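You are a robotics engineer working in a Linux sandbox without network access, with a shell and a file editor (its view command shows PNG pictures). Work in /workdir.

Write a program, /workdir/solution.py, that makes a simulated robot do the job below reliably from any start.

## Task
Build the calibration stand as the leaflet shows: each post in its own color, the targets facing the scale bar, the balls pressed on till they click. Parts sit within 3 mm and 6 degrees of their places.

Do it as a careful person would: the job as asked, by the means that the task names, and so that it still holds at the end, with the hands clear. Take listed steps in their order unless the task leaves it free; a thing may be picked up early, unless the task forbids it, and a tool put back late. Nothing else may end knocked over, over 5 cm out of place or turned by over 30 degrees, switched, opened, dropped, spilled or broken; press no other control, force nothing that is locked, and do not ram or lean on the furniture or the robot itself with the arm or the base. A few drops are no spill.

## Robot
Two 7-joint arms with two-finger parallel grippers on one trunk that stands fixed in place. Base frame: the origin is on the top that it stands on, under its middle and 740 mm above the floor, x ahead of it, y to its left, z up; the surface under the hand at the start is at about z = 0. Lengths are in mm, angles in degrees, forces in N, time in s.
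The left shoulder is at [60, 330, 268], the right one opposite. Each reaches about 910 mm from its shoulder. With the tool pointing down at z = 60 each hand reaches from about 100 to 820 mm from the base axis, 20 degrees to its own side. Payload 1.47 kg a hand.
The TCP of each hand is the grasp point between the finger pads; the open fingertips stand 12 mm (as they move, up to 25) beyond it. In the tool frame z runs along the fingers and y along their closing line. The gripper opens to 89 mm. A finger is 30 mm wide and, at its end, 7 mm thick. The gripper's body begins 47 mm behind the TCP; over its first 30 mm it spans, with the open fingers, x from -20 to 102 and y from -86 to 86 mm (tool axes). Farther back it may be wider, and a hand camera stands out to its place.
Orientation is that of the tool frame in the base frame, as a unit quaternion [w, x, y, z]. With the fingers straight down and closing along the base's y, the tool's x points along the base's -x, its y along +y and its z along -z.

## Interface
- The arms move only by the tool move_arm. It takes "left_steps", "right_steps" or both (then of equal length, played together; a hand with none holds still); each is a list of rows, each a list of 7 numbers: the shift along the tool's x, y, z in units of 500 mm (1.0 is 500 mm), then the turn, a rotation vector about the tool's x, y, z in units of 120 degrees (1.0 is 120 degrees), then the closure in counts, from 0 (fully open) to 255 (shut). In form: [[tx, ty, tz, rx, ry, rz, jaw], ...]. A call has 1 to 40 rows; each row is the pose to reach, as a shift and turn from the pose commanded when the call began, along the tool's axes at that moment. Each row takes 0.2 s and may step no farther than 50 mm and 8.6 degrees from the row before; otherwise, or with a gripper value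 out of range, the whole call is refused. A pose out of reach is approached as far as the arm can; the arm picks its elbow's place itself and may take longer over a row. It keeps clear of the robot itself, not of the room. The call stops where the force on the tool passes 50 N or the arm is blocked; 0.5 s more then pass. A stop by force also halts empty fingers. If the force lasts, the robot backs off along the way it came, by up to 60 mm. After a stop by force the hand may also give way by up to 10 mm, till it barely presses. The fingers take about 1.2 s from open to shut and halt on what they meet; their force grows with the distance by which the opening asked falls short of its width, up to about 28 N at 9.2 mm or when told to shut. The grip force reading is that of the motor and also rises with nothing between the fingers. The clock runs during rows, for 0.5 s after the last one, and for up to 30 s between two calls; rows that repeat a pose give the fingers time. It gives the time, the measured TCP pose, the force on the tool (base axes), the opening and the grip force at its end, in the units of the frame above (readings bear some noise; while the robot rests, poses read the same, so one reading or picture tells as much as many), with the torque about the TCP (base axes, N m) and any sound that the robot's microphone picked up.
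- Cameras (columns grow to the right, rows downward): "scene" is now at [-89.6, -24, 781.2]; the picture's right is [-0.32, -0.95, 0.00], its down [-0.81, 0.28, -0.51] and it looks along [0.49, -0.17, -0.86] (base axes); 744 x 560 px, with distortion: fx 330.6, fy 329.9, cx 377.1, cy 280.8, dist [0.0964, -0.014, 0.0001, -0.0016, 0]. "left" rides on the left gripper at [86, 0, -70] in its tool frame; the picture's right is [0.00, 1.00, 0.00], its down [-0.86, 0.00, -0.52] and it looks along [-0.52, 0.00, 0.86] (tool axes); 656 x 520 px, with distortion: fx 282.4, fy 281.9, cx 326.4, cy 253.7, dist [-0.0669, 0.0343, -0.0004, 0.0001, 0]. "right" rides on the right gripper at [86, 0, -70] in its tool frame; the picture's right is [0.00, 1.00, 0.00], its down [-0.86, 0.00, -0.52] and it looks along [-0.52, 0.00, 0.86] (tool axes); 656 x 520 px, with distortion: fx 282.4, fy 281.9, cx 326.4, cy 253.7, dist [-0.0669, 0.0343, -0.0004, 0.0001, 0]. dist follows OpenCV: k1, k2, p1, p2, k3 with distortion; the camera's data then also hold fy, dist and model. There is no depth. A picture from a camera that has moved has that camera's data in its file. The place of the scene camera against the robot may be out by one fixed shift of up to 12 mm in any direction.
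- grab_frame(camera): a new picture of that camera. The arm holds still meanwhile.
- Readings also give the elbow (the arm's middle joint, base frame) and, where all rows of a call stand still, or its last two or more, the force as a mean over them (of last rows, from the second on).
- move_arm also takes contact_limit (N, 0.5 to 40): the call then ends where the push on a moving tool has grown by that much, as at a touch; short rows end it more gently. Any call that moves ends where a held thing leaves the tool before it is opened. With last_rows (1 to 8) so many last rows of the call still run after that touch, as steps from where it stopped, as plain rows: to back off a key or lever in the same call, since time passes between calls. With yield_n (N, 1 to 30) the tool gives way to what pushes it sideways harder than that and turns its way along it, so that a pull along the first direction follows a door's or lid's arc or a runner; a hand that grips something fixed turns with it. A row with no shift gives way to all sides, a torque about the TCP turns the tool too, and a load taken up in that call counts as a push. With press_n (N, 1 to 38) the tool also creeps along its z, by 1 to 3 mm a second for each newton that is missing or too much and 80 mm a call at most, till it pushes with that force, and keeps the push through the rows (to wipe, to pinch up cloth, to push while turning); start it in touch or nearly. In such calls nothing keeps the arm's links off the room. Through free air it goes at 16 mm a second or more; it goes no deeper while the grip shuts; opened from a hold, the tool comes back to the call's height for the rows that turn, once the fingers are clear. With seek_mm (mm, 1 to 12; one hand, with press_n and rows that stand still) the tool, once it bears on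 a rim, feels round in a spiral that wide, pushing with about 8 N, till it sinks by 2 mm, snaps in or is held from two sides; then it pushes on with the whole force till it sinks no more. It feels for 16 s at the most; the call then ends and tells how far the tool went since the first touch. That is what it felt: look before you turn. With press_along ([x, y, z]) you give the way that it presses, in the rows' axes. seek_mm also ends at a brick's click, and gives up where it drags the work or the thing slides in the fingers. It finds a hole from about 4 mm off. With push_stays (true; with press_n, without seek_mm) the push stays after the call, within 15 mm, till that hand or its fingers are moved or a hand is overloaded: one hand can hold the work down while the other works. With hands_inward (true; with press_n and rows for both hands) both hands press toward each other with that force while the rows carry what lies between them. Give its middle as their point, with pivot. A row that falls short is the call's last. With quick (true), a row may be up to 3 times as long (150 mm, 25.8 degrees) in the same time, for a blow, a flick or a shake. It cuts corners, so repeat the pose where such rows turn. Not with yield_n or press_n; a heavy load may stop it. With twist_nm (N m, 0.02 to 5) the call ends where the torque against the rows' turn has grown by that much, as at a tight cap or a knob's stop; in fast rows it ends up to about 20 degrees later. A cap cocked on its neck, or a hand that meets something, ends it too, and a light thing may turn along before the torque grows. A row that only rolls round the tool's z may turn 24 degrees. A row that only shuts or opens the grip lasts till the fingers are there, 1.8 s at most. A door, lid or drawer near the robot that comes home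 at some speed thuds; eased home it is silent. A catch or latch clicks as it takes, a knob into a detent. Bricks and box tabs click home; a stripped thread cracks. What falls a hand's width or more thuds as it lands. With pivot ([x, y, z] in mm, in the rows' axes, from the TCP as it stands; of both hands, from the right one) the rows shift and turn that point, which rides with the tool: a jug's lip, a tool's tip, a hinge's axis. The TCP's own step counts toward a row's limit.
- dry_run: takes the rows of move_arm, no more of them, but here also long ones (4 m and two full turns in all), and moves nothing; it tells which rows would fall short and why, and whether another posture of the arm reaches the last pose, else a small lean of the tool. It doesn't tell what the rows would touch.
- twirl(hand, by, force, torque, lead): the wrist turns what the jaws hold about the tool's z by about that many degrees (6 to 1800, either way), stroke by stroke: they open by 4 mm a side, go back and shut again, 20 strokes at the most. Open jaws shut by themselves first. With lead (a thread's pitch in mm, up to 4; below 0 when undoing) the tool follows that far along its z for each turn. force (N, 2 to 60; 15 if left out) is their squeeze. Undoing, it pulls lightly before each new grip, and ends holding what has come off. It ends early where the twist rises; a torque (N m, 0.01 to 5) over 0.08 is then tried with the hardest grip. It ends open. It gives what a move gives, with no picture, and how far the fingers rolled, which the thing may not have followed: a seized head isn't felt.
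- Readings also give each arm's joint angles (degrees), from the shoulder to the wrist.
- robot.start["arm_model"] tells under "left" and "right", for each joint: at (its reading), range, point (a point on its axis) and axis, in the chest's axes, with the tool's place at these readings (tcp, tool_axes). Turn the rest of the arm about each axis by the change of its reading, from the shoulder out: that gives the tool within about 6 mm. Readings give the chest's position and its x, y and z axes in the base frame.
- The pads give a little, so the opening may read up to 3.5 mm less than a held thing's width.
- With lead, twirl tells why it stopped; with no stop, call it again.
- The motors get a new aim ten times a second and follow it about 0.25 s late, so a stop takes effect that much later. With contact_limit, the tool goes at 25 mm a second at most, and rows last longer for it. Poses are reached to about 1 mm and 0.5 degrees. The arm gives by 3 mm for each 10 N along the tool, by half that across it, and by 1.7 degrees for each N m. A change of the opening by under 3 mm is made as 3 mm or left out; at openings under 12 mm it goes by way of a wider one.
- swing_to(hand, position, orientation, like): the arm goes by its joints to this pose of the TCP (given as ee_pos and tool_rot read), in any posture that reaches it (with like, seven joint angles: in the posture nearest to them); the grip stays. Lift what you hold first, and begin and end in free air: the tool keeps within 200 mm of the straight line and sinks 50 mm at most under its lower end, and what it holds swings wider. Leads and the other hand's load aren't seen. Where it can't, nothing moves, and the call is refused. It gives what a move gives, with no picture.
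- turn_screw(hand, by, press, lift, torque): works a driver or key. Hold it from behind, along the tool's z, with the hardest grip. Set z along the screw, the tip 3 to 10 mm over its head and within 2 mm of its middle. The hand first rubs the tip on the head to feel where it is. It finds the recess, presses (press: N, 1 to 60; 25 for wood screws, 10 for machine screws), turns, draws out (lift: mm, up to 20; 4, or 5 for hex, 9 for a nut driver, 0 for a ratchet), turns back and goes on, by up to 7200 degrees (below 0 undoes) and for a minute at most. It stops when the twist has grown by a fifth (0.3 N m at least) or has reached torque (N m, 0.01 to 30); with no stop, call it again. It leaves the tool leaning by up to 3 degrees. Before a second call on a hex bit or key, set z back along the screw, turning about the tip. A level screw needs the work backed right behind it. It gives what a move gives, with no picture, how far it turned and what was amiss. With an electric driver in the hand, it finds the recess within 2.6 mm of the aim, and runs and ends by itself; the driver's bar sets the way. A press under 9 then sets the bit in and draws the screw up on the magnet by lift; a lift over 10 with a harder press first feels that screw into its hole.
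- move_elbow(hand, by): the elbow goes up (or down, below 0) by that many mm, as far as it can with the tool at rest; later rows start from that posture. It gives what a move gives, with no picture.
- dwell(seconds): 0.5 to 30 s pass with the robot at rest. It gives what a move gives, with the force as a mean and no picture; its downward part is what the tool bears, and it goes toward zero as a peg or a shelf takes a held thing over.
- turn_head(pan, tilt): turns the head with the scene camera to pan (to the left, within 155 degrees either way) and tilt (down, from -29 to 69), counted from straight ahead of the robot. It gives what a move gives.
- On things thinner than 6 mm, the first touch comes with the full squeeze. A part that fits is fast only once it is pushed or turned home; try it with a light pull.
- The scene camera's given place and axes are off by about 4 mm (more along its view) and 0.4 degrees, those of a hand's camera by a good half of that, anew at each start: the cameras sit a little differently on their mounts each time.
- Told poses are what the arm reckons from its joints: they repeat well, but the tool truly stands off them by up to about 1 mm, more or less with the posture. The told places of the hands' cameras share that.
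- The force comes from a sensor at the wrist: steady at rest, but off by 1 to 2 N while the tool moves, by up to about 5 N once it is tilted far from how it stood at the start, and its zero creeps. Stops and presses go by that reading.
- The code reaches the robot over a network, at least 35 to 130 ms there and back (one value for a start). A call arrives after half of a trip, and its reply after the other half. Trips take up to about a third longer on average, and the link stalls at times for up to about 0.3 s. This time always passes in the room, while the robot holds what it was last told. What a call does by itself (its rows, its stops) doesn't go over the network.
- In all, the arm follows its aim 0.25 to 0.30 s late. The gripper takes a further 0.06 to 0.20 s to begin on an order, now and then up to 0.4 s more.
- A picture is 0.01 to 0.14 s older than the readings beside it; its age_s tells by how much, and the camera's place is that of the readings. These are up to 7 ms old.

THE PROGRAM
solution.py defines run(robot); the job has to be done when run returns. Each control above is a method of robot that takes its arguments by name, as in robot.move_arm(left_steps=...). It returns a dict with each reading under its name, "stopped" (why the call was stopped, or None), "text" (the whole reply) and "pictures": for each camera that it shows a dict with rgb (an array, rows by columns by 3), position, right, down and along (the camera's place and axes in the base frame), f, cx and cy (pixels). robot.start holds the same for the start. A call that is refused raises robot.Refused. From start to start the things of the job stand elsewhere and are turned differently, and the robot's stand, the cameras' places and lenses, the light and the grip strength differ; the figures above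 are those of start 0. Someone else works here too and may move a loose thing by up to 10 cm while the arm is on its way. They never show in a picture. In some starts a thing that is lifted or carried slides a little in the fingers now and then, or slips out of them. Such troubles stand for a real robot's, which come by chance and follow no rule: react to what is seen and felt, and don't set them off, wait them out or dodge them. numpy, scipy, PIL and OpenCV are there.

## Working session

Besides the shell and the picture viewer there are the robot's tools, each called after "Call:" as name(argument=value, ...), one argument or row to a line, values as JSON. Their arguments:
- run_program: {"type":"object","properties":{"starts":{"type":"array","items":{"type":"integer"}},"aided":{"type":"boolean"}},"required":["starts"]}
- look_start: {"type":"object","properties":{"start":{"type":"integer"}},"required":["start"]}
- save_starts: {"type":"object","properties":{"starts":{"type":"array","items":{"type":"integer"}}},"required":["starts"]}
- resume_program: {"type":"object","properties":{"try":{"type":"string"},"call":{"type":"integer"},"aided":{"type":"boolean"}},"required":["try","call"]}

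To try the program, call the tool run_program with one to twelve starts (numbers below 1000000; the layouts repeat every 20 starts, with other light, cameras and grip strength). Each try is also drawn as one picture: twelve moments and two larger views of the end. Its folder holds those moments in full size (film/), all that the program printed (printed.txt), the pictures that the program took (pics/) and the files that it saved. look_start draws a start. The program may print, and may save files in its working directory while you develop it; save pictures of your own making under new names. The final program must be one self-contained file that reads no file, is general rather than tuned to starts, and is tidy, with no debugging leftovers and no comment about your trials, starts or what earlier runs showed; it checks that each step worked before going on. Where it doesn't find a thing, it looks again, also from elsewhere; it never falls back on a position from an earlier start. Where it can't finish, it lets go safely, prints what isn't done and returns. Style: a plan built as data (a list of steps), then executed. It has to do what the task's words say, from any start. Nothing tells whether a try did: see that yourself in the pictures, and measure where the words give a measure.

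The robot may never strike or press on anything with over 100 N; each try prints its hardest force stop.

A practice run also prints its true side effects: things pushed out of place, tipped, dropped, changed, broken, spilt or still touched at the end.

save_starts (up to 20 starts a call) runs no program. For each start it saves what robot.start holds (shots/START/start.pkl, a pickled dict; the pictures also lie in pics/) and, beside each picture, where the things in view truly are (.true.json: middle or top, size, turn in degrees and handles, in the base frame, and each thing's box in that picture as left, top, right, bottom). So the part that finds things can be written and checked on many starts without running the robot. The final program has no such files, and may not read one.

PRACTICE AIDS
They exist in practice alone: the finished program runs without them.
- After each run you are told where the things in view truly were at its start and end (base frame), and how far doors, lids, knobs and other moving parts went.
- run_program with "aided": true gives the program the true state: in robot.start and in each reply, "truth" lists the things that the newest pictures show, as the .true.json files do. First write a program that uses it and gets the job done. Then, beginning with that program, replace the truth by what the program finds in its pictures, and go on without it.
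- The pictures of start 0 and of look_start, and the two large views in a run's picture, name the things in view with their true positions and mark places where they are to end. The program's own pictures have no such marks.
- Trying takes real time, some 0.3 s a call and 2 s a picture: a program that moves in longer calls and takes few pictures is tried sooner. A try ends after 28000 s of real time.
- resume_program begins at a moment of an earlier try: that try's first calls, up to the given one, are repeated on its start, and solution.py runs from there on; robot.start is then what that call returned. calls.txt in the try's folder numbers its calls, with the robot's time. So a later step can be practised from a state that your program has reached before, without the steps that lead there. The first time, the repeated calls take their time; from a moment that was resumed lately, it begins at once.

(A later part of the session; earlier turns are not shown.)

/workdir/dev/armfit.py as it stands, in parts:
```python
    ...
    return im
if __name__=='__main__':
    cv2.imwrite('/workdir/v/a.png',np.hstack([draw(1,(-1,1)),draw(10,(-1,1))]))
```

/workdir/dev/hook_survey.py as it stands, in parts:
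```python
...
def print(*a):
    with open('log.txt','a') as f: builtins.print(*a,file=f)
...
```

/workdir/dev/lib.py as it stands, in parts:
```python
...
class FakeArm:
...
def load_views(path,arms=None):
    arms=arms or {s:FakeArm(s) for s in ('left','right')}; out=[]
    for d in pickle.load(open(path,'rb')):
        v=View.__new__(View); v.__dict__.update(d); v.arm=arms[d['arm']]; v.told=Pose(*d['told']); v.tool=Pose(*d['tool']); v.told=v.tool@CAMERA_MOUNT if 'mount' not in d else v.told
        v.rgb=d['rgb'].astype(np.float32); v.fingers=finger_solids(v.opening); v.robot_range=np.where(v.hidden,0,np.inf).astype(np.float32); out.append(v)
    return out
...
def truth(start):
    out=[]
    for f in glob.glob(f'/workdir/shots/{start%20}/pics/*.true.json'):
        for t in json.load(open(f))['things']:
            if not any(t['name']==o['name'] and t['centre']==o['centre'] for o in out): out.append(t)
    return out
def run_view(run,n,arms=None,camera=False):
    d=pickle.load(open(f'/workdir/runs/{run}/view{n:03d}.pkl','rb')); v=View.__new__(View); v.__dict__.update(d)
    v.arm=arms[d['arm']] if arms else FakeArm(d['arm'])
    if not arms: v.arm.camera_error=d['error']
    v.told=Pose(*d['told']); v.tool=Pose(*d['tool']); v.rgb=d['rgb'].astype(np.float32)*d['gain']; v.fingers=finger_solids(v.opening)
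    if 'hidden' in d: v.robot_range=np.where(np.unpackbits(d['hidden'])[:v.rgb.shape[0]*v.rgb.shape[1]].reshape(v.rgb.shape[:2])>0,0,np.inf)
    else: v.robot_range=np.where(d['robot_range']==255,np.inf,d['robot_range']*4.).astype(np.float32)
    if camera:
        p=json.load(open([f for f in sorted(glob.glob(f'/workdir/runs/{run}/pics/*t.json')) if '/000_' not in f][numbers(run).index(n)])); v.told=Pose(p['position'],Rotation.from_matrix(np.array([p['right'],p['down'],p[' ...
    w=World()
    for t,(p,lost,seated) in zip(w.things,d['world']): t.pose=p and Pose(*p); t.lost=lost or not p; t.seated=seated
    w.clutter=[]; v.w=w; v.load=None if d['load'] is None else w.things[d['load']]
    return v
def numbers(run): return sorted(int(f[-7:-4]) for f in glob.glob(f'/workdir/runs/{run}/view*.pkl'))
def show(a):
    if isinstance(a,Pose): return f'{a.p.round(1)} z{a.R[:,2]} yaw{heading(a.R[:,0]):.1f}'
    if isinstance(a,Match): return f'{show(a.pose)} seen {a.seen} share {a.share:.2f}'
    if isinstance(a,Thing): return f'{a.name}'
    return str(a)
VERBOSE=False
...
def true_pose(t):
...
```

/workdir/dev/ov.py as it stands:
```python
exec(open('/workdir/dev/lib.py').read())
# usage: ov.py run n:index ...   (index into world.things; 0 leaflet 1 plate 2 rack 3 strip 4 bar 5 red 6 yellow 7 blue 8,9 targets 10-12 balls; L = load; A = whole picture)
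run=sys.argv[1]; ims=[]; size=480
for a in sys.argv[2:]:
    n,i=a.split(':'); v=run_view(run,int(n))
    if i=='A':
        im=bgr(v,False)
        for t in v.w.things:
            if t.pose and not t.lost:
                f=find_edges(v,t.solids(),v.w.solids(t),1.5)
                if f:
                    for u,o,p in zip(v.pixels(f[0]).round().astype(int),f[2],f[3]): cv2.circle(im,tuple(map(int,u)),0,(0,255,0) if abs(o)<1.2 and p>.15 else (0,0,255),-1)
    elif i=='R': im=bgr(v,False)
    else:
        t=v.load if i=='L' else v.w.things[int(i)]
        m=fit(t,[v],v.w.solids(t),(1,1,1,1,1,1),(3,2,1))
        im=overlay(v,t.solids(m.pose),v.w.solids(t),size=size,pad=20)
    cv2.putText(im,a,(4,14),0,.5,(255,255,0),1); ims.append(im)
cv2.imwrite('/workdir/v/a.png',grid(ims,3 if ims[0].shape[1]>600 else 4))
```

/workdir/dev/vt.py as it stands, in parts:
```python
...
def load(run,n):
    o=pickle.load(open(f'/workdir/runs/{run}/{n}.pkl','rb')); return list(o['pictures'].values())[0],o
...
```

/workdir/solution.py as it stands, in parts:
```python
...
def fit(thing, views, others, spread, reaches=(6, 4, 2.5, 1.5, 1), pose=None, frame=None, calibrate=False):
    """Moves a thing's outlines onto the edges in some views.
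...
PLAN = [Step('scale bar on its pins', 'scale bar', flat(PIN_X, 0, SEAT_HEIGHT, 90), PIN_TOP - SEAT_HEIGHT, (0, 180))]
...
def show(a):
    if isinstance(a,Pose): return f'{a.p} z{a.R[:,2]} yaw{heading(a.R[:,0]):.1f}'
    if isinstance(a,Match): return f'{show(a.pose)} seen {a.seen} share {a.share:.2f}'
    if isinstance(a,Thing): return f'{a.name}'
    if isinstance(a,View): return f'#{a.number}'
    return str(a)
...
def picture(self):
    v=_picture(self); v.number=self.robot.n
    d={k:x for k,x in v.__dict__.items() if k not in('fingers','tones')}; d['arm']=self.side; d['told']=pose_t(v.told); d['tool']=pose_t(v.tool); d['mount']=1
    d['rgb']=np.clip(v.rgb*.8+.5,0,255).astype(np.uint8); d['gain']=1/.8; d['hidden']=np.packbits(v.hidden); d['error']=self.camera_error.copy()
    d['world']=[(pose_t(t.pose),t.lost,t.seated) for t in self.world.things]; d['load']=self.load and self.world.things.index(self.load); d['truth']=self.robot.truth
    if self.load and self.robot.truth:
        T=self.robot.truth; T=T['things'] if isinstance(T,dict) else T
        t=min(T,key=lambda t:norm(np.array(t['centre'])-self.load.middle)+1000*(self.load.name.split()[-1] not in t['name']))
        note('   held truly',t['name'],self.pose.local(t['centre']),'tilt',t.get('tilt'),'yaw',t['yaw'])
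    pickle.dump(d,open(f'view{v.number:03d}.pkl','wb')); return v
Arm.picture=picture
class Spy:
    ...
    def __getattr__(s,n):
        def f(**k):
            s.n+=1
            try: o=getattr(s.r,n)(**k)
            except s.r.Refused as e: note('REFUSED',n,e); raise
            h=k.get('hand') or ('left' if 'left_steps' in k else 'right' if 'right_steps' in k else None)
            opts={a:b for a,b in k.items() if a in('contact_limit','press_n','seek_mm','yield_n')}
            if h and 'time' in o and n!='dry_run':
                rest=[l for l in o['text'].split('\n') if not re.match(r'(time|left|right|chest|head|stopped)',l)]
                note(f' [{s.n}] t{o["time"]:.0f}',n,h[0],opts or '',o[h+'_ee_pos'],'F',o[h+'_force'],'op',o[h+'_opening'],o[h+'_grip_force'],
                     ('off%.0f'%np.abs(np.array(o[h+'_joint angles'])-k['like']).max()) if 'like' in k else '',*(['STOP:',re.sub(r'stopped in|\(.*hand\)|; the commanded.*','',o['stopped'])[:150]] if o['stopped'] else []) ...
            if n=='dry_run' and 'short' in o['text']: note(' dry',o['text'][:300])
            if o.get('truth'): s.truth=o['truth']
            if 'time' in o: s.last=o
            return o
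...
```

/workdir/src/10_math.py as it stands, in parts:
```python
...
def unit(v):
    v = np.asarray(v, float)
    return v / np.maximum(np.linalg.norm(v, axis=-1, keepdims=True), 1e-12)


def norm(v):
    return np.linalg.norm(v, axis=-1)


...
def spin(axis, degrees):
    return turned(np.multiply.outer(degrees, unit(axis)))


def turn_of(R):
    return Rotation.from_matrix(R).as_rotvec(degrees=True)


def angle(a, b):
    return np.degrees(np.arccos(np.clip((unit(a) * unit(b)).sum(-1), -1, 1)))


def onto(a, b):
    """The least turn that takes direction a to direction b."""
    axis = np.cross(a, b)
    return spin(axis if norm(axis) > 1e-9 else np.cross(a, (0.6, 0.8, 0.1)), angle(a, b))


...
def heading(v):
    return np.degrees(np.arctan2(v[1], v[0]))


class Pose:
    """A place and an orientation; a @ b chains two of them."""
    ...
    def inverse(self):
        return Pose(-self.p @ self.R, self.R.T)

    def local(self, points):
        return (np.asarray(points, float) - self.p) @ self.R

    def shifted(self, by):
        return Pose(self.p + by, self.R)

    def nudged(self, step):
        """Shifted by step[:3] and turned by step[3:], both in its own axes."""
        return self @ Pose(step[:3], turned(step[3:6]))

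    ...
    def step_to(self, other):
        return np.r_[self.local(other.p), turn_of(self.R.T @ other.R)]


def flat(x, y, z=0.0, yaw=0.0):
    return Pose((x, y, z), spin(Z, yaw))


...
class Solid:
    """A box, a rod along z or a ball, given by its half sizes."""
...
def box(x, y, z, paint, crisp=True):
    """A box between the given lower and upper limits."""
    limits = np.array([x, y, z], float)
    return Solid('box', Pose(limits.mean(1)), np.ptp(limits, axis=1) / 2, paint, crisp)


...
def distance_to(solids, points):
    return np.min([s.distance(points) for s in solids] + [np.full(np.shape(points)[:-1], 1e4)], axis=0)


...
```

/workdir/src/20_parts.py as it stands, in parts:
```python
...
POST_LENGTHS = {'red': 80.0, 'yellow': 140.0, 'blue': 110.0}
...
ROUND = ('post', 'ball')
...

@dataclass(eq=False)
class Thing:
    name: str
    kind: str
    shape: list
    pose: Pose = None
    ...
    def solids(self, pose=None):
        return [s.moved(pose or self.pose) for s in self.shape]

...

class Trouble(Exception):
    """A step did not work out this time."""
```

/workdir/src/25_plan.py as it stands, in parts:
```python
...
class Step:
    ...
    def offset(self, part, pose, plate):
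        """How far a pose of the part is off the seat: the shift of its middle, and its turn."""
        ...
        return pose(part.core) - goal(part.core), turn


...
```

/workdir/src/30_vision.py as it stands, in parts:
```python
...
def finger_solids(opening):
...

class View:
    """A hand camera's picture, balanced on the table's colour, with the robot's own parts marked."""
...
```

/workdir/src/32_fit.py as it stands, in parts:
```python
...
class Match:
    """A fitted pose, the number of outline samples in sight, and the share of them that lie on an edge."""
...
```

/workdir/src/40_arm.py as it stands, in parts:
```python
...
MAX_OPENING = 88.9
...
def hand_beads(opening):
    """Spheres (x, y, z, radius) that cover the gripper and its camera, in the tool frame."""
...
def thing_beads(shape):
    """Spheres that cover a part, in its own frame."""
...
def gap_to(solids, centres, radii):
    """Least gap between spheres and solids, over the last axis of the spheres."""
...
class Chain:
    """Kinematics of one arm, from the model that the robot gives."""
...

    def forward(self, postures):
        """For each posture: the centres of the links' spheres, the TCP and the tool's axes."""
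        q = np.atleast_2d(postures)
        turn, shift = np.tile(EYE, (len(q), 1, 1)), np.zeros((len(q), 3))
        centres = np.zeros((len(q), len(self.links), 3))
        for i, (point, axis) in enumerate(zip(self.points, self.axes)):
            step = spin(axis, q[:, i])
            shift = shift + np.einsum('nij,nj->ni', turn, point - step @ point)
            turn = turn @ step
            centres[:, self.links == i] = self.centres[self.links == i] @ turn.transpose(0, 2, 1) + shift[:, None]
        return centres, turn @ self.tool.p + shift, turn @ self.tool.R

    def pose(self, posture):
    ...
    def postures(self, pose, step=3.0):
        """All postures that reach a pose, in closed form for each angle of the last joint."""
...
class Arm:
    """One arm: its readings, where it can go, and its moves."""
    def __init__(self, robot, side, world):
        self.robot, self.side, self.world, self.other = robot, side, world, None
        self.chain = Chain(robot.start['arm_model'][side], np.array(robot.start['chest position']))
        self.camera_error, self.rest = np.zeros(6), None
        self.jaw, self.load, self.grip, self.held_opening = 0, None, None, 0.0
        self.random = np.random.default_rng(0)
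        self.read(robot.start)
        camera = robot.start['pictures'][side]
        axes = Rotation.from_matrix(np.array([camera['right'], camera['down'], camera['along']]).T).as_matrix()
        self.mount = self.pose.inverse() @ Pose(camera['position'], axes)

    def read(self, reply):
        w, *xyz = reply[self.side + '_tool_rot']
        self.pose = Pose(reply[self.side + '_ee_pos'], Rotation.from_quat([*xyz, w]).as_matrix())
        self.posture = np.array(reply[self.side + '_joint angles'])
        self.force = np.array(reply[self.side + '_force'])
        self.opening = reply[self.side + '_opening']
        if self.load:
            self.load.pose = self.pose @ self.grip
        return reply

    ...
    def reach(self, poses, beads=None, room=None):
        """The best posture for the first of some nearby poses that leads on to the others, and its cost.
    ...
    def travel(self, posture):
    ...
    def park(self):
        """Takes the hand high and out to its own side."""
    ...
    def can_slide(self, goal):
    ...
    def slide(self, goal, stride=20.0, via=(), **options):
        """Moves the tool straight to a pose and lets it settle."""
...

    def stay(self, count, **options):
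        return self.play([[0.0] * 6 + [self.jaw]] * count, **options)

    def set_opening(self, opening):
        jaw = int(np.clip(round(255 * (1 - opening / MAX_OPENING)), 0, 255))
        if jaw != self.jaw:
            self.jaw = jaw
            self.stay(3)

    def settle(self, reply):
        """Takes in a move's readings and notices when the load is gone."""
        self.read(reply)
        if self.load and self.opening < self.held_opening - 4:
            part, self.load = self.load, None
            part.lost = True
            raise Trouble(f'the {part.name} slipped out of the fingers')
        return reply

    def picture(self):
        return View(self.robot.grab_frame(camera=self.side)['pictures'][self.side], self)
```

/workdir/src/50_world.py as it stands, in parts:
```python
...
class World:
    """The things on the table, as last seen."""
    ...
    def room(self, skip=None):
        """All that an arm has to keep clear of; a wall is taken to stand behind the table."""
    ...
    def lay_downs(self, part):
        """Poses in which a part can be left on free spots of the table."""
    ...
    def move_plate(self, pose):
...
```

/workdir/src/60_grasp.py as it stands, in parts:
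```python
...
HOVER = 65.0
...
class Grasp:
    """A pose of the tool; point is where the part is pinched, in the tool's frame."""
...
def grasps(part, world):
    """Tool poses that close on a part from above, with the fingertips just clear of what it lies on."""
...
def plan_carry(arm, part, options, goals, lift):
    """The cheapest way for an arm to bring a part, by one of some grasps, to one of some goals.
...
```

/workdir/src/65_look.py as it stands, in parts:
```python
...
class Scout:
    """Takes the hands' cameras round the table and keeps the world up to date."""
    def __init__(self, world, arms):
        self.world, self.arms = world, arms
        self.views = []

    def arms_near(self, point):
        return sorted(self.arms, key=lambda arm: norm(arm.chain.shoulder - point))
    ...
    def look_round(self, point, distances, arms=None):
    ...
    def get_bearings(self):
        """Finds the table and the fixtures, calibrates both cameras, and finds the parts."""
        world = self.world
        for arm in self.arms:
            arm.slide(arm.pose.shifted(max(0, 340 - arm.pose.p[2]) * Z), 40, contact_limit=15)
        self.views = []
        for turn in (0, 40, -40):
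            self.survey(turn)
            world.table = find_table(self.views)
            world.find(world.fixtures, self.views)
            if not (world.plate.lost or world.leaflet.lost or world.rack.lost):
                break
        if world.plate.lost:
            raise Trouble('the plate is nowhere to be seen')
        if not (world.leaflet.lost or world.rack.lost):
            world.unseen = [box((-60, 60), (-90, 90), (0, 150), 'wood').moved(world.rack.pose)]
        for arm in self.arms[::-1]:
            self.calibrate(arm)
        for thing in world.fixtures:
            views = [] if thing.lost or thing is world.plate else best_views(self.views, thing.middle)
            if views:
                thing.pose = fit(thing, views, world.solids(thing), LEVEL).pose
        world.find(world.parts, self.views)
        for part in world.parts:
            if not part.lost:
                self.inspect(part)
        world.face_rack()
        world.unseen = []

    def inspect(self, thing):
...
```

```bash
cd /workdir && cat > src/70_build.py <<'EOF'


# ---------------------------------------------------------------- the job

SHIFT_TOLERANCE, TURN_TOLERANCE = 3.0, 6.0
PRESS_FORCES = (26, 36)
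EASY_CARRY = 5.0
MOST_TROUBLES, MOST_REPEATS = 30, 5


class Builder:
    """Works through the plan, and goes back over whatever has gone wrong."""

    def __init__(self, robot):
        self.robot, self.world = robot, World()
        self.arms = [Arm(robot, side, self.world) for side in ('left', 'right')]
        self.arms[0].other, self.arms[1].other = self.arms[::-1]
        self.scout = Scout(self.world, self.arms)
        self.carry, self.shunned = None, []

    # -- checks

    def sight(self, thing, views, spread, reaches=(6, 4, 2.5, 1.5, 1), frame=None):
        match = fit(thing, views, self.world.solids(thing), spread, reaches, frame=frame)
        note('sight', thing, views[0], match)
        return match

    def is_seated(self, step, part, pose):
        shift, turn = step.offset(part, pose, self.world.plate)
        return norm(shift) < SHIFT_TOLERANCE and turn < TURN_TOLERANCE * (2 if part.kind == 'ball' else 1)

    def verify(self, step, part, views):
        match = self.sight(part, views, (2, 2, 2, 2, 2, 2))
        if match.share < 0.55 or not self.is_seated(step, part, match.pose):
            raise part.lose(f"the {part.name} doesn't seem to sit right")
        part.pose, part.seated = match.pose, step

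    def final_check(self):
        """Looks the finished stand over; a ball that is in its place vouches for its post."""
        plate = self.world.plate
        views = self.scout.look_round(plate.middle + 50 * Z, (300, 300, 300))
        self.sight_plate(views)
        for part in self.world.parts:
            if part.kind != 'post':
                self.verify(part.seated, part, views)

    def sight_plate(self, views):
        plate = self.world.plate
        match = self.sight(plate, views, (3, 3, 0.3, 0.05, 0.05, 0.7), (4, 2.5, 1.5, 1))
        if match.seen > 60 and match.share < 0.35:
            for part in self.world.parts:
                if part.seated:
                    part.lose()
            raise plate.lose('the plate has moved')
        if match.seen > 60:
            self.world.move_plate(match.pose)

    def open_steps(self):
        return [step for step in PLAN if all(part.seated is not step for part in self.world.parts)]

    # -- choosing

    def plan(self, parts, goals, lift):
        """A good carry of one of some parts to one of some goals, by either arm, or None."""
        best = None
        for part in parts:
            options = [grasp for grasp in grasps(part, self.world)
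                       if all(norm(tool.step_to(grasp.tool)) > 12 for tool in self.shunned)]
            for arm in self.scout.arms_near((2 * part.middle + goals[0].p) / 3):
                carry = plan_carry(arm, part, options, goals, lift)
                if carry and (not best or carry.cost < best.cost):
                    best = carry
                if best and best.cost < EASY_CARRY:
                    return best
        return best

    def plan_detour(self, step, parts):
        """A carry that lays a part down where it can be taken better, or that moves a neighbour out of its way."""
        for part in parts:
            goals = self.world.lay_downs(part)
            for _ in range(12):
                carry = goals and self.plan([part], goals, HOVER)
                if not carry:
                    break
                was, part.pose = part.pose, carry.goal
                onward = self.plan([part], step.goals(self.world.plate), step.depth + 50)
                part.pose = was
                if onward:
                    return carry
                goals = [goal for goal in goals if norm(goal.step_to(carry.goal)[3:]) > 20]
        neighbours = [other for other in self.world.parts if other is not parts[0] and not (other.seated or other.lost)
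                      and other.pose.R[2, 2] < 0.9 + (other.kind in ('ball', 'bar'))
                      and distance_to(parts[0].solids(), other.middle) < 110]
        for other in sorted(neighbours, key=lambda other: norm(other.middle - parts[0].middle)):
            carry = self.plan([other], self.world.lay_downs(other), HOVER)
            if carry:
                return carry
        self.shunned = []
        raise parts[0].lose(f'there is no way to take the {step.part}')

    # -- handling

    def pick(self, carry):
        """Closes the fingers on a part, after a last look from just above it."""
        arm, part, grasp = carry.arm, carry.part, carry.grasp
        grip = part.pose.inverse() @ grasp.tool
        self.carry, self.scout.views = carry, []
        self.shunned.append(grasp.tool)
        arm.set_opening(grasp.opening)
        arm.travel(arm.reach([grasp.tool.shifted(HOVER * Z), grasp.tool], hand_beads(grasp.opening),
                             self.world.room(part))[0])
        match = self.sight(part, [arm.picture()], LEVEL)
        if match.seen > 25:
            if match.share < 0.5 or norm(match.pose(part.core) - part.middle) > 4:
                raise part.lose(f'the {part.name} is not where it was')
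            part.pose = match.pose
        tool = part.pose @ grip
        if not arm.can_slide(tool):
            raise Trouble(f'the {part.name} is out of reach this way')
        arm.slide(tool.shifted(45 * Z), contact_limit=12)
        if arm.slide(tool, 5, contact_limit=8)['stopped'] and norm(arm.pose.p - tool.p) > 2.5:
            raise part.lose(f'the fingers met something above the {part.name}')
        arm.set_opening(0)
        if abs(arm.opening - grasp.width + 1) > 4:
            raise part.lose(f'the fingers missed the {part.name}')
        match = self.sight(part, [arm.picture()], (3, 3, 0.3, 0.3, 0.3, 4), (4, 2.5, 1.5, 1))
        part.pose = match.pose if match.share > 0.5 else part.pose
        arm.load, arm.grip, arm.held_opening = part, arm.pose.inverse() @ part.pose, arm.opening
        self.shunned.pop()

    def lift(self, arm):
        """Raises the held part, first drawing it out from under any loose part that hangs over it."""
        beads = thing_beads(arm.load.shape)
        loose = [s for part in self.world.parts if part is not arm.load and not part.lost for s in part.solids()]

        def clearance(way):
            path = np.array([way / 2, way] + [way + height * Z for height in (8, 16, 24, 32)])
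            return min(gap_to(loose, arm.load.pose(beads[:, :3]) + path[:, None], beads[:, 3]).min(), 2)

        ways = [np.zeros(3)] + list(20 * spin(Z, np.arange(0, 360, 45)) @ X + Z)
        way = max(ways, key=clearance) if arm.load.pose.p[2] < 5 else ways[0]
        arm.slide(arm.pose.shifted(way + HOVER * Z), 10, via=[arm.pose.shifted(way)])

    def bring(self, carry, height):
        """Takes the held part to some height above its goal."""
        arm = carry.arm
        tool = carry.goal @ arm.grip.inverse()
        posture, _ = arm.reach([tool.shifted(height * Z), tool])
        if posture is None:
            raise Trouble(f'the {arm.side} arm cannot bring the {carry.part.name} there')
        arm.travel(posture)

    def aim(self, step, carry):
        """Looks at the part in the fingers and at its seat, and gives the tool's pose that brings them together."""
        arm, part, views = carry.arm, carry.part, [carry.arm.picture()]
        self.sight_plate(views)
        line = arm.pose.R[:, 1]
        frame = Pose(arm.pose(carry.grasp.point), np.c_[unit(np.cross(line, -Z)), line, unit(line[2] * line - Z)])
        play = 3 if part.kind == 'ball' else 1
        match = self.sight(part, views, (1, 1, 3, play, 1.5 * play, play), frame=frame)
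        if match.share > 0.5:
            part.pose, arm.grip = match.pose, arm.pose.inverse() @ match.pose
        elif match.seen > 40 and match.share < 0.3:
            raise Trouble(f'the {part.name} has shifted in the fingers')
        goal = min(step.goals(self.world.plate), key=lambda goal: norm(goal.step_to(part.pose)[3:]))
        if part.kind in ROUND:
            goal = Pose(goal.p, onto(part.pose.R[:, 2], Z) @ part.pose.R)
        if step.onto:
            post = next(p for p in self.world.parts if p.name == step.onto)
            match = self.sight(post, views, (1, 1, 0.3, 1, 1, 0.1), (5, 3, 2, 1), frame=Pose(post.pose.p))
            if match.seen > 25 and match.share < 0.4:
                raise post.lose(f'the {post.name} is not in its socket')
            post.pose = match.pose
            goal.p[:2] = post.pose(POST_LENGTHS[post.shape[0].paint] * Z)[:2]
        return goal @ arm.grip.inverse()

    def insert(self, step, carry):
        """Lowers the held part onto its seat, feeling for the opening where it lands on a rim."""
        arm = carry.arm
        for _ in range(3):
            arm.slide(self.aim(step, carry).shifted((step.depth + 8) * Z), 8, contact_limit=6)
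            tool = self.aim(step, carry)
            touched = arm.slide(tool.shifted((-5 if step.onto else -1.5) * Z), 2.5,
                                via=[tool.shifted((step.depth + 6) * Z)] * 2, contact_limit=6)['stopped']
            note('insert', arm.pose.p - tool.p, arm.force)
            if arm.pose.p[2] - tool.p[2] > 2.5:
                arm.push(10, 5, seek_mm=4)
                note('seek', arm.pose.p - tool.p, arm.force)
            if -4 < arm.pose.p[2] - tool.p[2] < 0.6 * step.depth and (touched or not step.onto):
                carry.part.pose = tool @ arm.grip
                return
            arm.slide(Pose([*arm.pose.p[:2], tool.p[2] + step.depth + 40], arm.pose.R), 10)
        raise Trouble(f"the {carry.part.name} won't go in")

    def press(self, step, arm):
        """Presses the held ball down till it clicks, then stands its post upright again."""
        for force in PRESS_FORCES:
            arm.push(force, 10)
            note('press', arm.load.pose.p - (self.world.plate.pose @ step.seat).p, arm.force, arm.clicked)
            if arm.clicked:
                break
        for _ in range(2):
            shift = ((self.world.plate.pose @ step.seat).p - arm.load.pose.p) * [1, 1, 0]
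            arm.slide(arm.pose.shifted(shift), 3)
            note('centre', shift, arm.force)

    def release(self, carry):
        arm = carry.arm
        arm.load, self.scout.views = None, []
        arm.set_opening(carry.grasp.opening)
        arm.slide(arm.pose.shifted(HOVER * Z), 15)

    def lay_down(self, carry):
        """Lowers the held part onto the table at its goal."""
        arm = carry.arm
        self.bring(carry, HOVER)
        arm.slide((carry.goal @ arm.grip.inverse()).shifted(-Z), 4, contact_limit=5)
        self.release(carry)
        carry.part.lose()

    def perform(self, step):
        """One attempt at a step."""
        world = self.world
        goals = step.goals(world.plate)
        parts = sorted((p for p in world.parts if p.name == step.part and not p.seated),
                       key=lambda part: norm(part.middle - goals[0].p))
        if self.is_seated(step, parts[0], parts[0].pose) and not step.onto:
            parts[0].seated = step
            return
        shift = step.offset(parts[0], parts[0].pose, world.plate)[0]
        on_post = step.onto and norm(shift[:2]) < 15 and abs(shift[2]) < 5
        carry = self.plan(parts[:1] if on_post else parts, goals, step.depth + 50)
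        if not carry:
            carry = self.plan_detour(step, parts)
            note('detour', carry.part, carry.arm.side, carry.grasp.tool, carry.goal, round(carry.cost, 1))
            self.pick(carry)
            self.lift(carry.arm)
            self.lay_down(carry)
            return
        note('carry', step.title, carry.arm.side, carry.grasp.tool, carry.goal @ carry.part.pose.inverse() @ carry.grasp.tool, round(carry.cost, 1))
        arm, part = carry.arm, carry.part
        self.pick(carry)
        arm.clicked = False
        if not on_post:
            self.lift(arm)
            self.bring(carry, step.depth + 50)
            self.insert(step, carry)
        if step.onto:
            self.press(step, arm)
            part.pose.p[2] = goals[0].p[2]
        self.release(carry)
        self.verify(step, part, [arm.picture()])

    # -- getting over trouble

    def free_hands(self):
        """Leaves any held part on the table, and draws the hands up."""
        self.scout.views = []
        for arm in self.arms:
            if arm.load:
                part, grasp = arm.load, self.carry.grasp
                arm.slide(arm.pose.shifted(30 * Z), 10, contact_limit=10)
                held = Grasp(arm.pose, grasp.point, grasp.width, grasp.opening, 0)
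                carry = plan_carry(arm, part, [held], self.world.lay_downs(part), HOVER)
                if carry:
                    self.lay_down(carry)
                else:
                    self.let_go(arm)
            elif arm.pose.p[2] < 280:
                arm.set_opening(arm.opening + 10)
                arm.slide(arm.pose.shifted(HOVER * Z), 15, contact_limit=15)

    def let_go(self, arm):
        """Lowers the held part onto whatever is under it."""
        part = arm.load
        arm.slide(arm.pose.shifted(-arm.pose.p[2] * Z), 6, contact_limit=5)
        self.release(self.carry)
        part.lose()

    def advance(self):
        """Does the next thing that is due; tells when the stand is built and checked."""
        if not self.scout.ready:
            self.scout.get_bearings()
        for thing in [self.world.plate] + self.world.parts:
            if thing.lost:
                self.scout.search(thing)
        steps = self.open_steps()
        if steps:
            self.perform(steps[0])
        else:
            self.final_check()
        return not steps

    def build(self):
        troubles, troubled = [], False
        for _ in range(len(PLAN) + 2 * MOST_TROUBLES):
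            try:
                if troubled:
                    self.free_hands()
                troubled = False
                if self.advance():
                    return True
            except (Trouble, self.robot.Refused) as trouble:
                print(f'Going back over it: {trouble}.')
                note('TROUBLE', trouble)
                troubles, troubled = troubles + [str(trouble)], True
                if len(troubles) == MOST_TROUBLES or troubles.count(str(trouble)) == MOST_REPEATS:
                    break
        return False

    def withdraw(self):
        for arm in self.arms:
            try:
                if arm.load:
                    self.let_go(arm)
                elif arm.pose.p[2] < 200:
                    arm.set_opening(arm.opening + 10)
                    arm.slide(arm.pose.shifted(HOVER * Z), 15, contact_limit=15)
                arm.park()
            except (Trouble, self.robot.Refused) as trouble:
                print(f'While withdrawing: {trouble}.')


def run(robot):
    builder = Builder(robot)
    checked = builder.build()
    builder.withdraw()
    for step in builder.open_steps():
        print(f'Not done: {step.title}.')
    print('The stand is built and checked.' if checked else 'The stand could not be checked as finished.')
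EOF
python3 - <<'EOF'
p='/workdir/src/20_parts.py'; s=open(p).read()
a=s.index("class Trouble"); tr=s[a:]; s=s[:a].rstrip()+'''

    def lose(self, why=''):
        """Takes it that the thing has to be found again; gives the trouble to raise."""
        self.lost, self.seated = True, None
        return Trouble(why)
'''
s=s.replace("@dataclass(eq=False)\nclass Thing",tr.rstrip()+"\n\n\n@dataclass(eq=False)\nclass Thing")
open(p,'w').write(s)
p='/workdir/src/40_arm.py'; s=open(p).read()
a=s.index("    def stay("); b=s.index("    def picture(")
s=s[:a]+'''    def stay(self, count, **options):
        return self.play([[0.0] * 6 + [self.jaw]] * count, **options)

    def push(self, force, count, **options):
        """Presses straight down."""
        return self.stay(count, press_n=force, press_along=(-self.pose.R[2]).tolist(), **options)

    def set_opening(self, opening):
        jaw = int(np.clip(round(255 * (1 - opening / MAX_OPENING)), 0, 255))
        if jaw != self.jaw:
            self.jaw = jaw
            self.stay(3)

    def settle(self, reply):
        """Takes in a move's readings and sounds, and notices when the load is no longer held as it was."""
        self.read(reply)
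        self.clicked |= 'snap' in reply['text'] or 'click' in reply['text']
        part = self.load
        if part and self.opening < 1.5:
            self.load = None
            raise part.lose(f'the {part.name} slipped out of the fingers')
        if part and self.opening < self.held_opening - 4:
            self.held_opening = self.opening
            raise Trouble(f'the {part.name} has turned in the fingers')
        return reply

'''+s[b:]
s=s.replace("self.camera_error, self.rest = np.zeros(6), None","self.camera_error, self.rest, self.clicked = np.zeros(6), None, False")
open(p,'w').write(s)
p='/workdir/src/65_look.py'; s=open(p).read()
s=s.replace("        self.views = []\n\n    def arms_near","        self.views, self.ready = [], False\n\n    def arms_near")
s=s.replace("        world.unseen = []\n","        world.unseen, self.ready = [], True\n")
open(p,'w').write(s)
EOF
cat > dev/spy.py <<'EOF'


import pickle,time,builtins,traceback,re
np.set_printoptions(precision=2,suppress=True,linewidth=200)
def show(a):
    if isinstance(a,Pose): return f'{a.p.round(1)} z{a.R[:,2]} yaw{heading(a.R[:,0]):.1f}'
    if isinstance(a,Match): return f'{show(a.pose)} seen {a.seen} share {a.share:.2f}'
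    if isinstance(a,Thing): return f'{a.name}'
    if isinstance(a,View): return f'#{a.number}'
    return str(a)
def note(*a):
    with open('log.txt','a') as f:
        extra=''
        if a[0]=='sight': extra=f'  moved {(a[3].pose(a[1].core)-a[1].middle).round(1)} {turn_of(a[3].pose.R@a[1].pose.R.T).round(1)}'
        builtins.print(*[show(x) for x in a],extra,file=f)
def pose_t(p): return None if p is None else (p.p,p.R)
_picture=Arm.picture
def picture(self):
    v=_picture(self); v.number=self.robot.n
    d={k:x for k,x in v.__dict__.items() if k not in('fingers','tones')}; d['arm']=self.side; d['told']=pose_t(v.told); d['tool']=pose_t(v.tool); d['mount']=1
    d['jpg']=cv2.imencode('.png',np.clip(d.pop('rgb')*.8+.5,0,255).astype(np.uint8))[1]; d['gain']=1/.8
    d['robot_range']=cv2.imencode('.png',np.clip(np.nan_to_num(v.robot_range/4,posinf=255),0,255).astype(np.uint8))[1]; d['error']=self.camera_error.copy()
    d['world']=[(pose_t(t.pose),t.lost,t.seated and PLAN.index(t.seated)) for t in self.world.things]; d['load']=self.load and self.world.things.index(self.load); d['truth']=self.robot.truth
    d['table']=(self.world.table.pose.p,self.world.table.half); d['postures']=(self.posture,self.other.posture)
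    note(f' [{v.number}] picture',self.side)
    if self.load and self.robot.truth:
        T=self.robot.truth; T=T['things'] if isinstance(T,dict) else T
        t=min(T,key=lambda t:norm(np.array(t['centre'])-self.load.middle)+1000*(self.load.name.split()[-1] not in t['name']))
        note('   held truly',t['name'],self.pose.local(t['centre']),'tilt',t.get('tilt'),'yaw',t['yaw'])
    pickle.dump(d,open(f'view{v.number:03d}.pkl','wb')); return v
Arm.picture=picture
class Spy:
    def __init__(s,r): s.r=r; s.start=r.start; s.Refused=r.Refused; s.last=r.start; s.n=0; s.truth=r.start.get('truth'); s.seen={}
    def __getattr__(s,n):
        def f(**k):
            s.n+=1
            try: o=getattr(s.r,n)(**k)
            except s.r.Refused as e: note('REFUSED',n,e); raise
            h=k.get('hand') or ('left' if 'left_steps' in k else 'right' if 'right_steps' in k else None)
            opts={a:b for a,b in k.items() if a in('contact_limit','press_n','seek_mm','yield_n')}
            if h and 'time' in o and n!='dry_run':
                rest=[l for l in o['text'].split('\n') if not re.match(r'(time|left|right|chest|head|stopped)',l)]
                note(f' [{s.n}] t{o["time"]:.0f}',n[:5],h[0],opts or '',o[h+'_ee_pos'],'F',o[h+'_force'],'op',o[h+'_opening'],
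                     ('off%.0f'%np.abs(np.array(o[h+'_joint angles'])-k['like']).max()) if 'like' in k else '',*(['STOP:',re.sub(r'stopped in|\(.*hand\)|; the commanded.*','',o['stopped'])[:150]] if o['stopped'] else []),' | '.join(rest)[:300])
            elif 'heard' in o.get('text',''): note(f' [{s.n}]',n,[l for l in o['text'].split('\n') if 'heard' in l])
            if n=='dry_run' and 'short' in o['text']: note(' dry',o['text'][:300])
            if o.get('truth'): s.truth=o['truth']
            if 'time' in o: s.last=o
            return o
        return f
_run=run
def run(robot):
    t=time.time(); spy=Spy(robot)
    try: _run(spy)
    except Exception: note(traceback.format_exc()); print(traceback.format_exc()[-600:])
    note('END real',round(time.time()-t),'cpu',round(time.process_time()),'sim',spy.last['time'],'calls',spy.n)
EOF
python3 - <<'EOF'
p='/workdir/dev/lib.py'; s=open(p).read()
a=s.index("def run_view"); b=s.index("def numbers")
s=s[:a]+'''def rundir(run): return glob.glob(f'/workdir/runs/*{run}')[0]
def run_view(run,n,arms=None):
    d=pickle.load(open(f'{rundir(run)}/view{n:03d}.pkl','rb')); v=View.__new__(View); v.__dict__.update(d)
    v.arm=arms[d['arm']] if arms else FakeArm(d['arm'])
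    if not arms: v.arm.camera_error=d['error']
    v.told=Pose(*d['told']); v.tool=Pose(*d['tool']); v.rgb=cv2.imdecode(d['jpg'],-1).astype(np.float32)*d['gain']; v.fingers=finger_solids(v.opening)
    r=cv2.imdecode(d['robot_range'],-1); v.robot_range=np.where(r==255,np.inf,r*4.).astype(np.float32)
    w=World(); w.table=Solid('box',Pose(d['table'][0]),d['table'][1],'wood')
    for t,(p,lost,seated) in zip(w.things,d['world']): t.pose=p and Pose(*p); t.lost=lost or not p; t.seated=None if seated is None else PLAN[seated]
    w.unseen=[]; v.w=w; v.load=None if d['load'] is None else w.things[d['load']]
    return v
'''+s[b:].replace("glob.glob(f'/workdir/runs/{run}/view*.pkl')","glob.glob(f'{rundir(run)}/view*.pkl')")
open(p,'w').write(s)
p='/workdir/dev/ov.py'; s=open(p).read()
s=s.replace("0 leaflet 1 plate 2 rack 3 strip 4 bar 5 red 6 yellow 7 blue 8,9 targets 10-12 balls","0 leaflet 1 plate 2 rack 3 strip 4 case 5 lens 6 bar 7-9 balls 10 red 11 yellow 12 blue 13,14 targets")
open(p,'w').write(s)
EOF
cat > dev/fake.py <<'EOF'
# kinematic harness: planning only, no pictures
exec(open('/workdir/dev/lib.py').read())
class Refused(Exception): pass
class FakeRobot:
    Refused=Refused
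    def __init__(s,st):
        s.start=pickle.load(open(f'/workdir/shots/{st%20}/start.pkl','rb')); s.state={k:v for k,v in s.start.items() if k!='pictures'}; s.n=0; s.zmax=0; s.swings=0
        s.ch={h:Chain(s.start['arm_model'][h],np.array(s.start['chest position'])) for h in('left','right')}; s.width=0
    def put(s,h,q):
        p=s.ch[h].pose(q); *xyz,w=Rotation.from_matrix(p.R).as_quat(); s.state.update({h+'_joint angles':list(q),h+'_ee_pos':list(p.p),h+'_tool_rot':[w,*xyz]})
    def reply(s,stopped=None,text=''): s.n+=1; return dict(s.state,stopped=stopped,text=text)
    def swing_to(s,hand,position,orientation,like): s.put(hand,np.array(like)); s.swings+=1; return s.reply()
    def dwell(s,seconds): return s.reply()
    def dry_run(s,**k): return s.reply()
    def move_arm(s,**k):
        h='left' if 'left_steps' in k else 'right'; row=np.array(k[h+'_steps'][-1]); q=np.array(s.state[h+'_joint angles'])
        if row[:6].any():
            Q=s.ch[h].postures(s.ch[h].pose(q).nudged(row[:6]*np.repeat([500,120],3)),1.0)
            if len(Q): s.put(h,Q[norm(Q-q).argmin()])
            else: print('   UNREACHABLE slide')
        s.state[h+'_opening']=88.9*(1-row[6]/255) if row[6]<255 else s.width
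        return s.reply(text='snap' if 'press_n' in k else '')
def fake_builder(st):
    r=FakeRobot(st); b=Builder(r); w=b.world; T=[true_pose(t) for t in truth(st) if true_pose(t)]
    for th in w.things:
        c=[p for n,p in T if n==th.name]
        if c: th.pose=c[0]; T=[x for x in T if x[1] is not c[0]]
    P=w.plate.pose; w.rack.pose=P@flat(20,255); w.strip.pose=P@flat(55,-255); w.fixtures[4].pose=P@flat(376,-557); w.fixtures[5].pose=P@flat(365,584)
    for th,xy in zip(w.parts[4:],[(35,0),(35,-60),(35,60),(-35,40),(-35,-40)]): th.pose=w.rack.pose@flat(*xy,9)
    for th in w.parts[1:4]: th.pose=th.pose or P@flat(-100,-200,29)
    for th in w.things: th.lost=False
    w.table=box((-48,P.p[0]+520),(P.p[1]-695,P.p[1]+695),(-40,0),'wood'); w.unseen=[]; b.scout.ready=True
    for a in b.arms: a.slide(a.pose.shifted(max(0,340-a.pose.p[2])*Z),40)
    def sight(thing,views,*a,**k): return Match(Pose(thing.pose.p,thing.pose.R),100,1.0)
    def pick(carry,_p=b.pick): r.width=carry.grasp.width-1; _p(carry)
    def insert(step,carry): carry.arm.slide(b.aim(step,carry))
    def search(thing): thing.lost=False; b.scout.look_round(thing.middle,(330,200))
    b.sight=sight; b.pick=pick; b.insert=insert; b.scout.search=search
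    return b
class Pic:
    def __init__(s,arm): s.arm=arm; s.pose=arm.pose@arm.mount
Arm.picture=lambda s:Pic(s)
OUT=[]
def note(*a):
    if a[0] in('carry','detour'): OUT.append(f"{'DETOUR ' if a[0]=='detour' else ''}{a[2][0]}{angle(a[3].R[:,2],-Z):.0f}/{angle(a[4].R[:,2],-Z):.0f}:{a[5]}")
    if VERBOSE: print(*[show(x) for x in a])
if __name__=='__main__' and sys.argv[0].endswith('fake.py'):
    for st in map(int,sys.argv[1:]):
        t=time.time(); b=fake_builder(st); OUT.clear(); ok=b.build(); b.withdraw(); print(st,ok,*OUT,'swings',b.robot.swings,'cpu',round(time.time()-t),flush=True)
EOF
export OMP_NUM_THREADS=1 OPENBLAS_NUM_THREADS=1; (timeout 560 python3 dev/fake.py 0 1 2 3 4 5 6 7 8 9 > v/f1.txt 2>&1 &  timeout 560 python3 dev/fake.py 11 10 12 13 14 15 16 17 18 19 > v/f2.txt 2>&1; wait); cat v/f1.txt v/f2.txt | cut -c1-220
```

```text
0 True r0/0:2.9 r0/0:0.5 r0/0:0.1 r0/0:0.2 r0/0:0.3 l0/0:0.4 r0/0:0.5 r24/24:3.6 r12/12:3.4 swings 68 cpu 128
1 True l24/24:11.9 l0/0:0.4 l0/0:1.1 l0/0:0.1 l0/0:0.5 l0/0:0.3 l0/0:0.3 r0/0:0.5 r0/0:0.3 swings 65 cpu 30
2 True r0/0:2.8 r0/0:0.8 r0/0:0.2 r0/0:0.1 r0/0:0.2 l0/0:0.4 r0/0:0.5 r0/0:1.2 r12/12:2.6 swings 65 cpu 133
3 True r12/12:6.1 r0/0:1.3 r0/0:0.1 r0/0:0.2 r0/0:0.3 l0/0:0.4 r12/12:3.7 r0/0:0.5 r24/24:6.0 swings 66 cpu 136
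11 True l0/0:3.1 l12/12:2.8 l12/12:2.7 l0/0:0.2 l0/0:0.5 l0/0:0.6 l0/0:0.5 r0/0:1.4 r24/24:3.6 swings 69 cpu 117
10 True l12/12:5.7 l12/12:3.5 l12/12:2.7 l0/0:0.2 l0/0:0.5 l0/0:0.6 l0/0:0.2 r12/12:2.1 r0/0:0.2 swings 67 cpu 40
```

```bash
cd /workdir && export OMP_NUM_THREADS=1 OPENBLAS_NUM_THREADS=1; timeout 500 python3 -m cProfile -s cumtime dev/fake.py 11 2>&1 | head -45 | cut -c1-150
```

```text
11 True l0/0:3.1 l12/12:2.8 l12/12:2.7 l0/0:0.2 l0/0:0.5 l0/0:0.6 l0/0:0.5 r0/0:1.4 r24/24:3.6 swings 69 cpu 107
         23549475 function calls (23534235 primitive calls) in 107.972 seconds

   Ordered by: cumulative time

   ncalls  tottime  percall  cumtime  percall filename:lineno(function)
    430/1    0.008    0.000  107.983  107.983 {built-in method builtins.exec}
        1    0.000    0.000  107.983  107.983 fake.py:1(<module>)
        1    0.000    0.000  107.345  107.345 70_build.py:294(build)
       10    0.000    0.000  107.345   10.735 70_build.py:280(advance)
        9    0.004    0.000  101.460   11.273 70_build.py:221(perform)
        9    0.018    0.002   98.172   10.908 70_build.py:63(plan)
       11    0.238    0.022   97.659    8.878 60_grasp.py:81(plan_carry)
     1967    0.368    0.000   97.396    0.050 40_arm.py:196(reach)
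    37113    0.241    0.000   96.746    0.003 60_grasp.py:88(cost_at)
     3141    0.949    0.000   91.126    0.029 40_arm.py:180(gaps)
   432368    9.570    0.000   79.173    0.000 10_math.py:110(distance)
    11719    0.250    0.000   77.765    0.007 40_arm.py:52(gap_to)
    11719    0.310    0.000   76.751    0.007 10_math.py:185(distance_to)
  1915648   54.314    0.000   54.314    0.000 {method 'reduce' of 'numpy.ufunc' objects}
   674885    0.635    0.000   30.432    0.000 10_math.py:19(norm)
   789993    9.096    0.000   30.407    0.000 _linalg.py:2623(norm)
   413464    0.214    0.000   29.834    0.000 {method 'max' of 'numpy.ndarray' objects}
   413464    0.140    0.000   29.620    0.000 _methods.py:41(_amax)
    12564    9.065    0.001   10.994    0.001 40_arm.py:57(gap_between)
   433603    7.913    0.000    8.018    0.000 10_math.py:71(local)
        1    0.000    0.000    5.885    5.885 70_build.py:38(final_check)
        1    0.000    0.000    5.876    5.876 65_look.py:58(look_round)
        3    0.010    0.003    5.876    1.959 65_look.py:36(look_at)
     3364    1.228    0.000    5.663    0.002 40_arm.py:96(postures)
     2145    0.242    0.000    5.146    0.002 60_grasp.py:64(crowding)
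       21    0.000    0.000    3.760    0.179 40_arm.py:295(travel)
       25    0.002    0.000    3.509    0.140 40_arm.py:273(follow)
       27    0.016    0.001    3.442    0.127 40_arm.py:243(route)
     5973    1.249    0.000    2.661    0.000 40_arm.py:80(forward)
   628653    0.240    0.000    2.308    0.000 {method 'min' of 'numpy.ndarray' objects}
    47151    0.670    0.000    2.230    0.000 numeric.py:1556(cross)
   628653    0.157    0.000    2.068    0.000 _methods.py:45(_amin)
        3    0.000    0.000    2.014    0.671 65_look.py:20(look_from)
   258178    1.552    0.000    1.766    0.000 shape_base.py:380(stack)
    14860    0.068    0.000    1.753    0.000 fromnumeric.py:3190(min)
    14860    0.135    0.000    1.684    0.000 fromnumeric.py:69(_wrapreduction)
        9    0.001    0.000    1.561    0.173 70_build.py:144(bring)
        9    0.000    0.000    1.529    0.170 fake.py:35(pick)
        9    0.001    0.000    1.528    0.170 70_build.py:103(pick)
```

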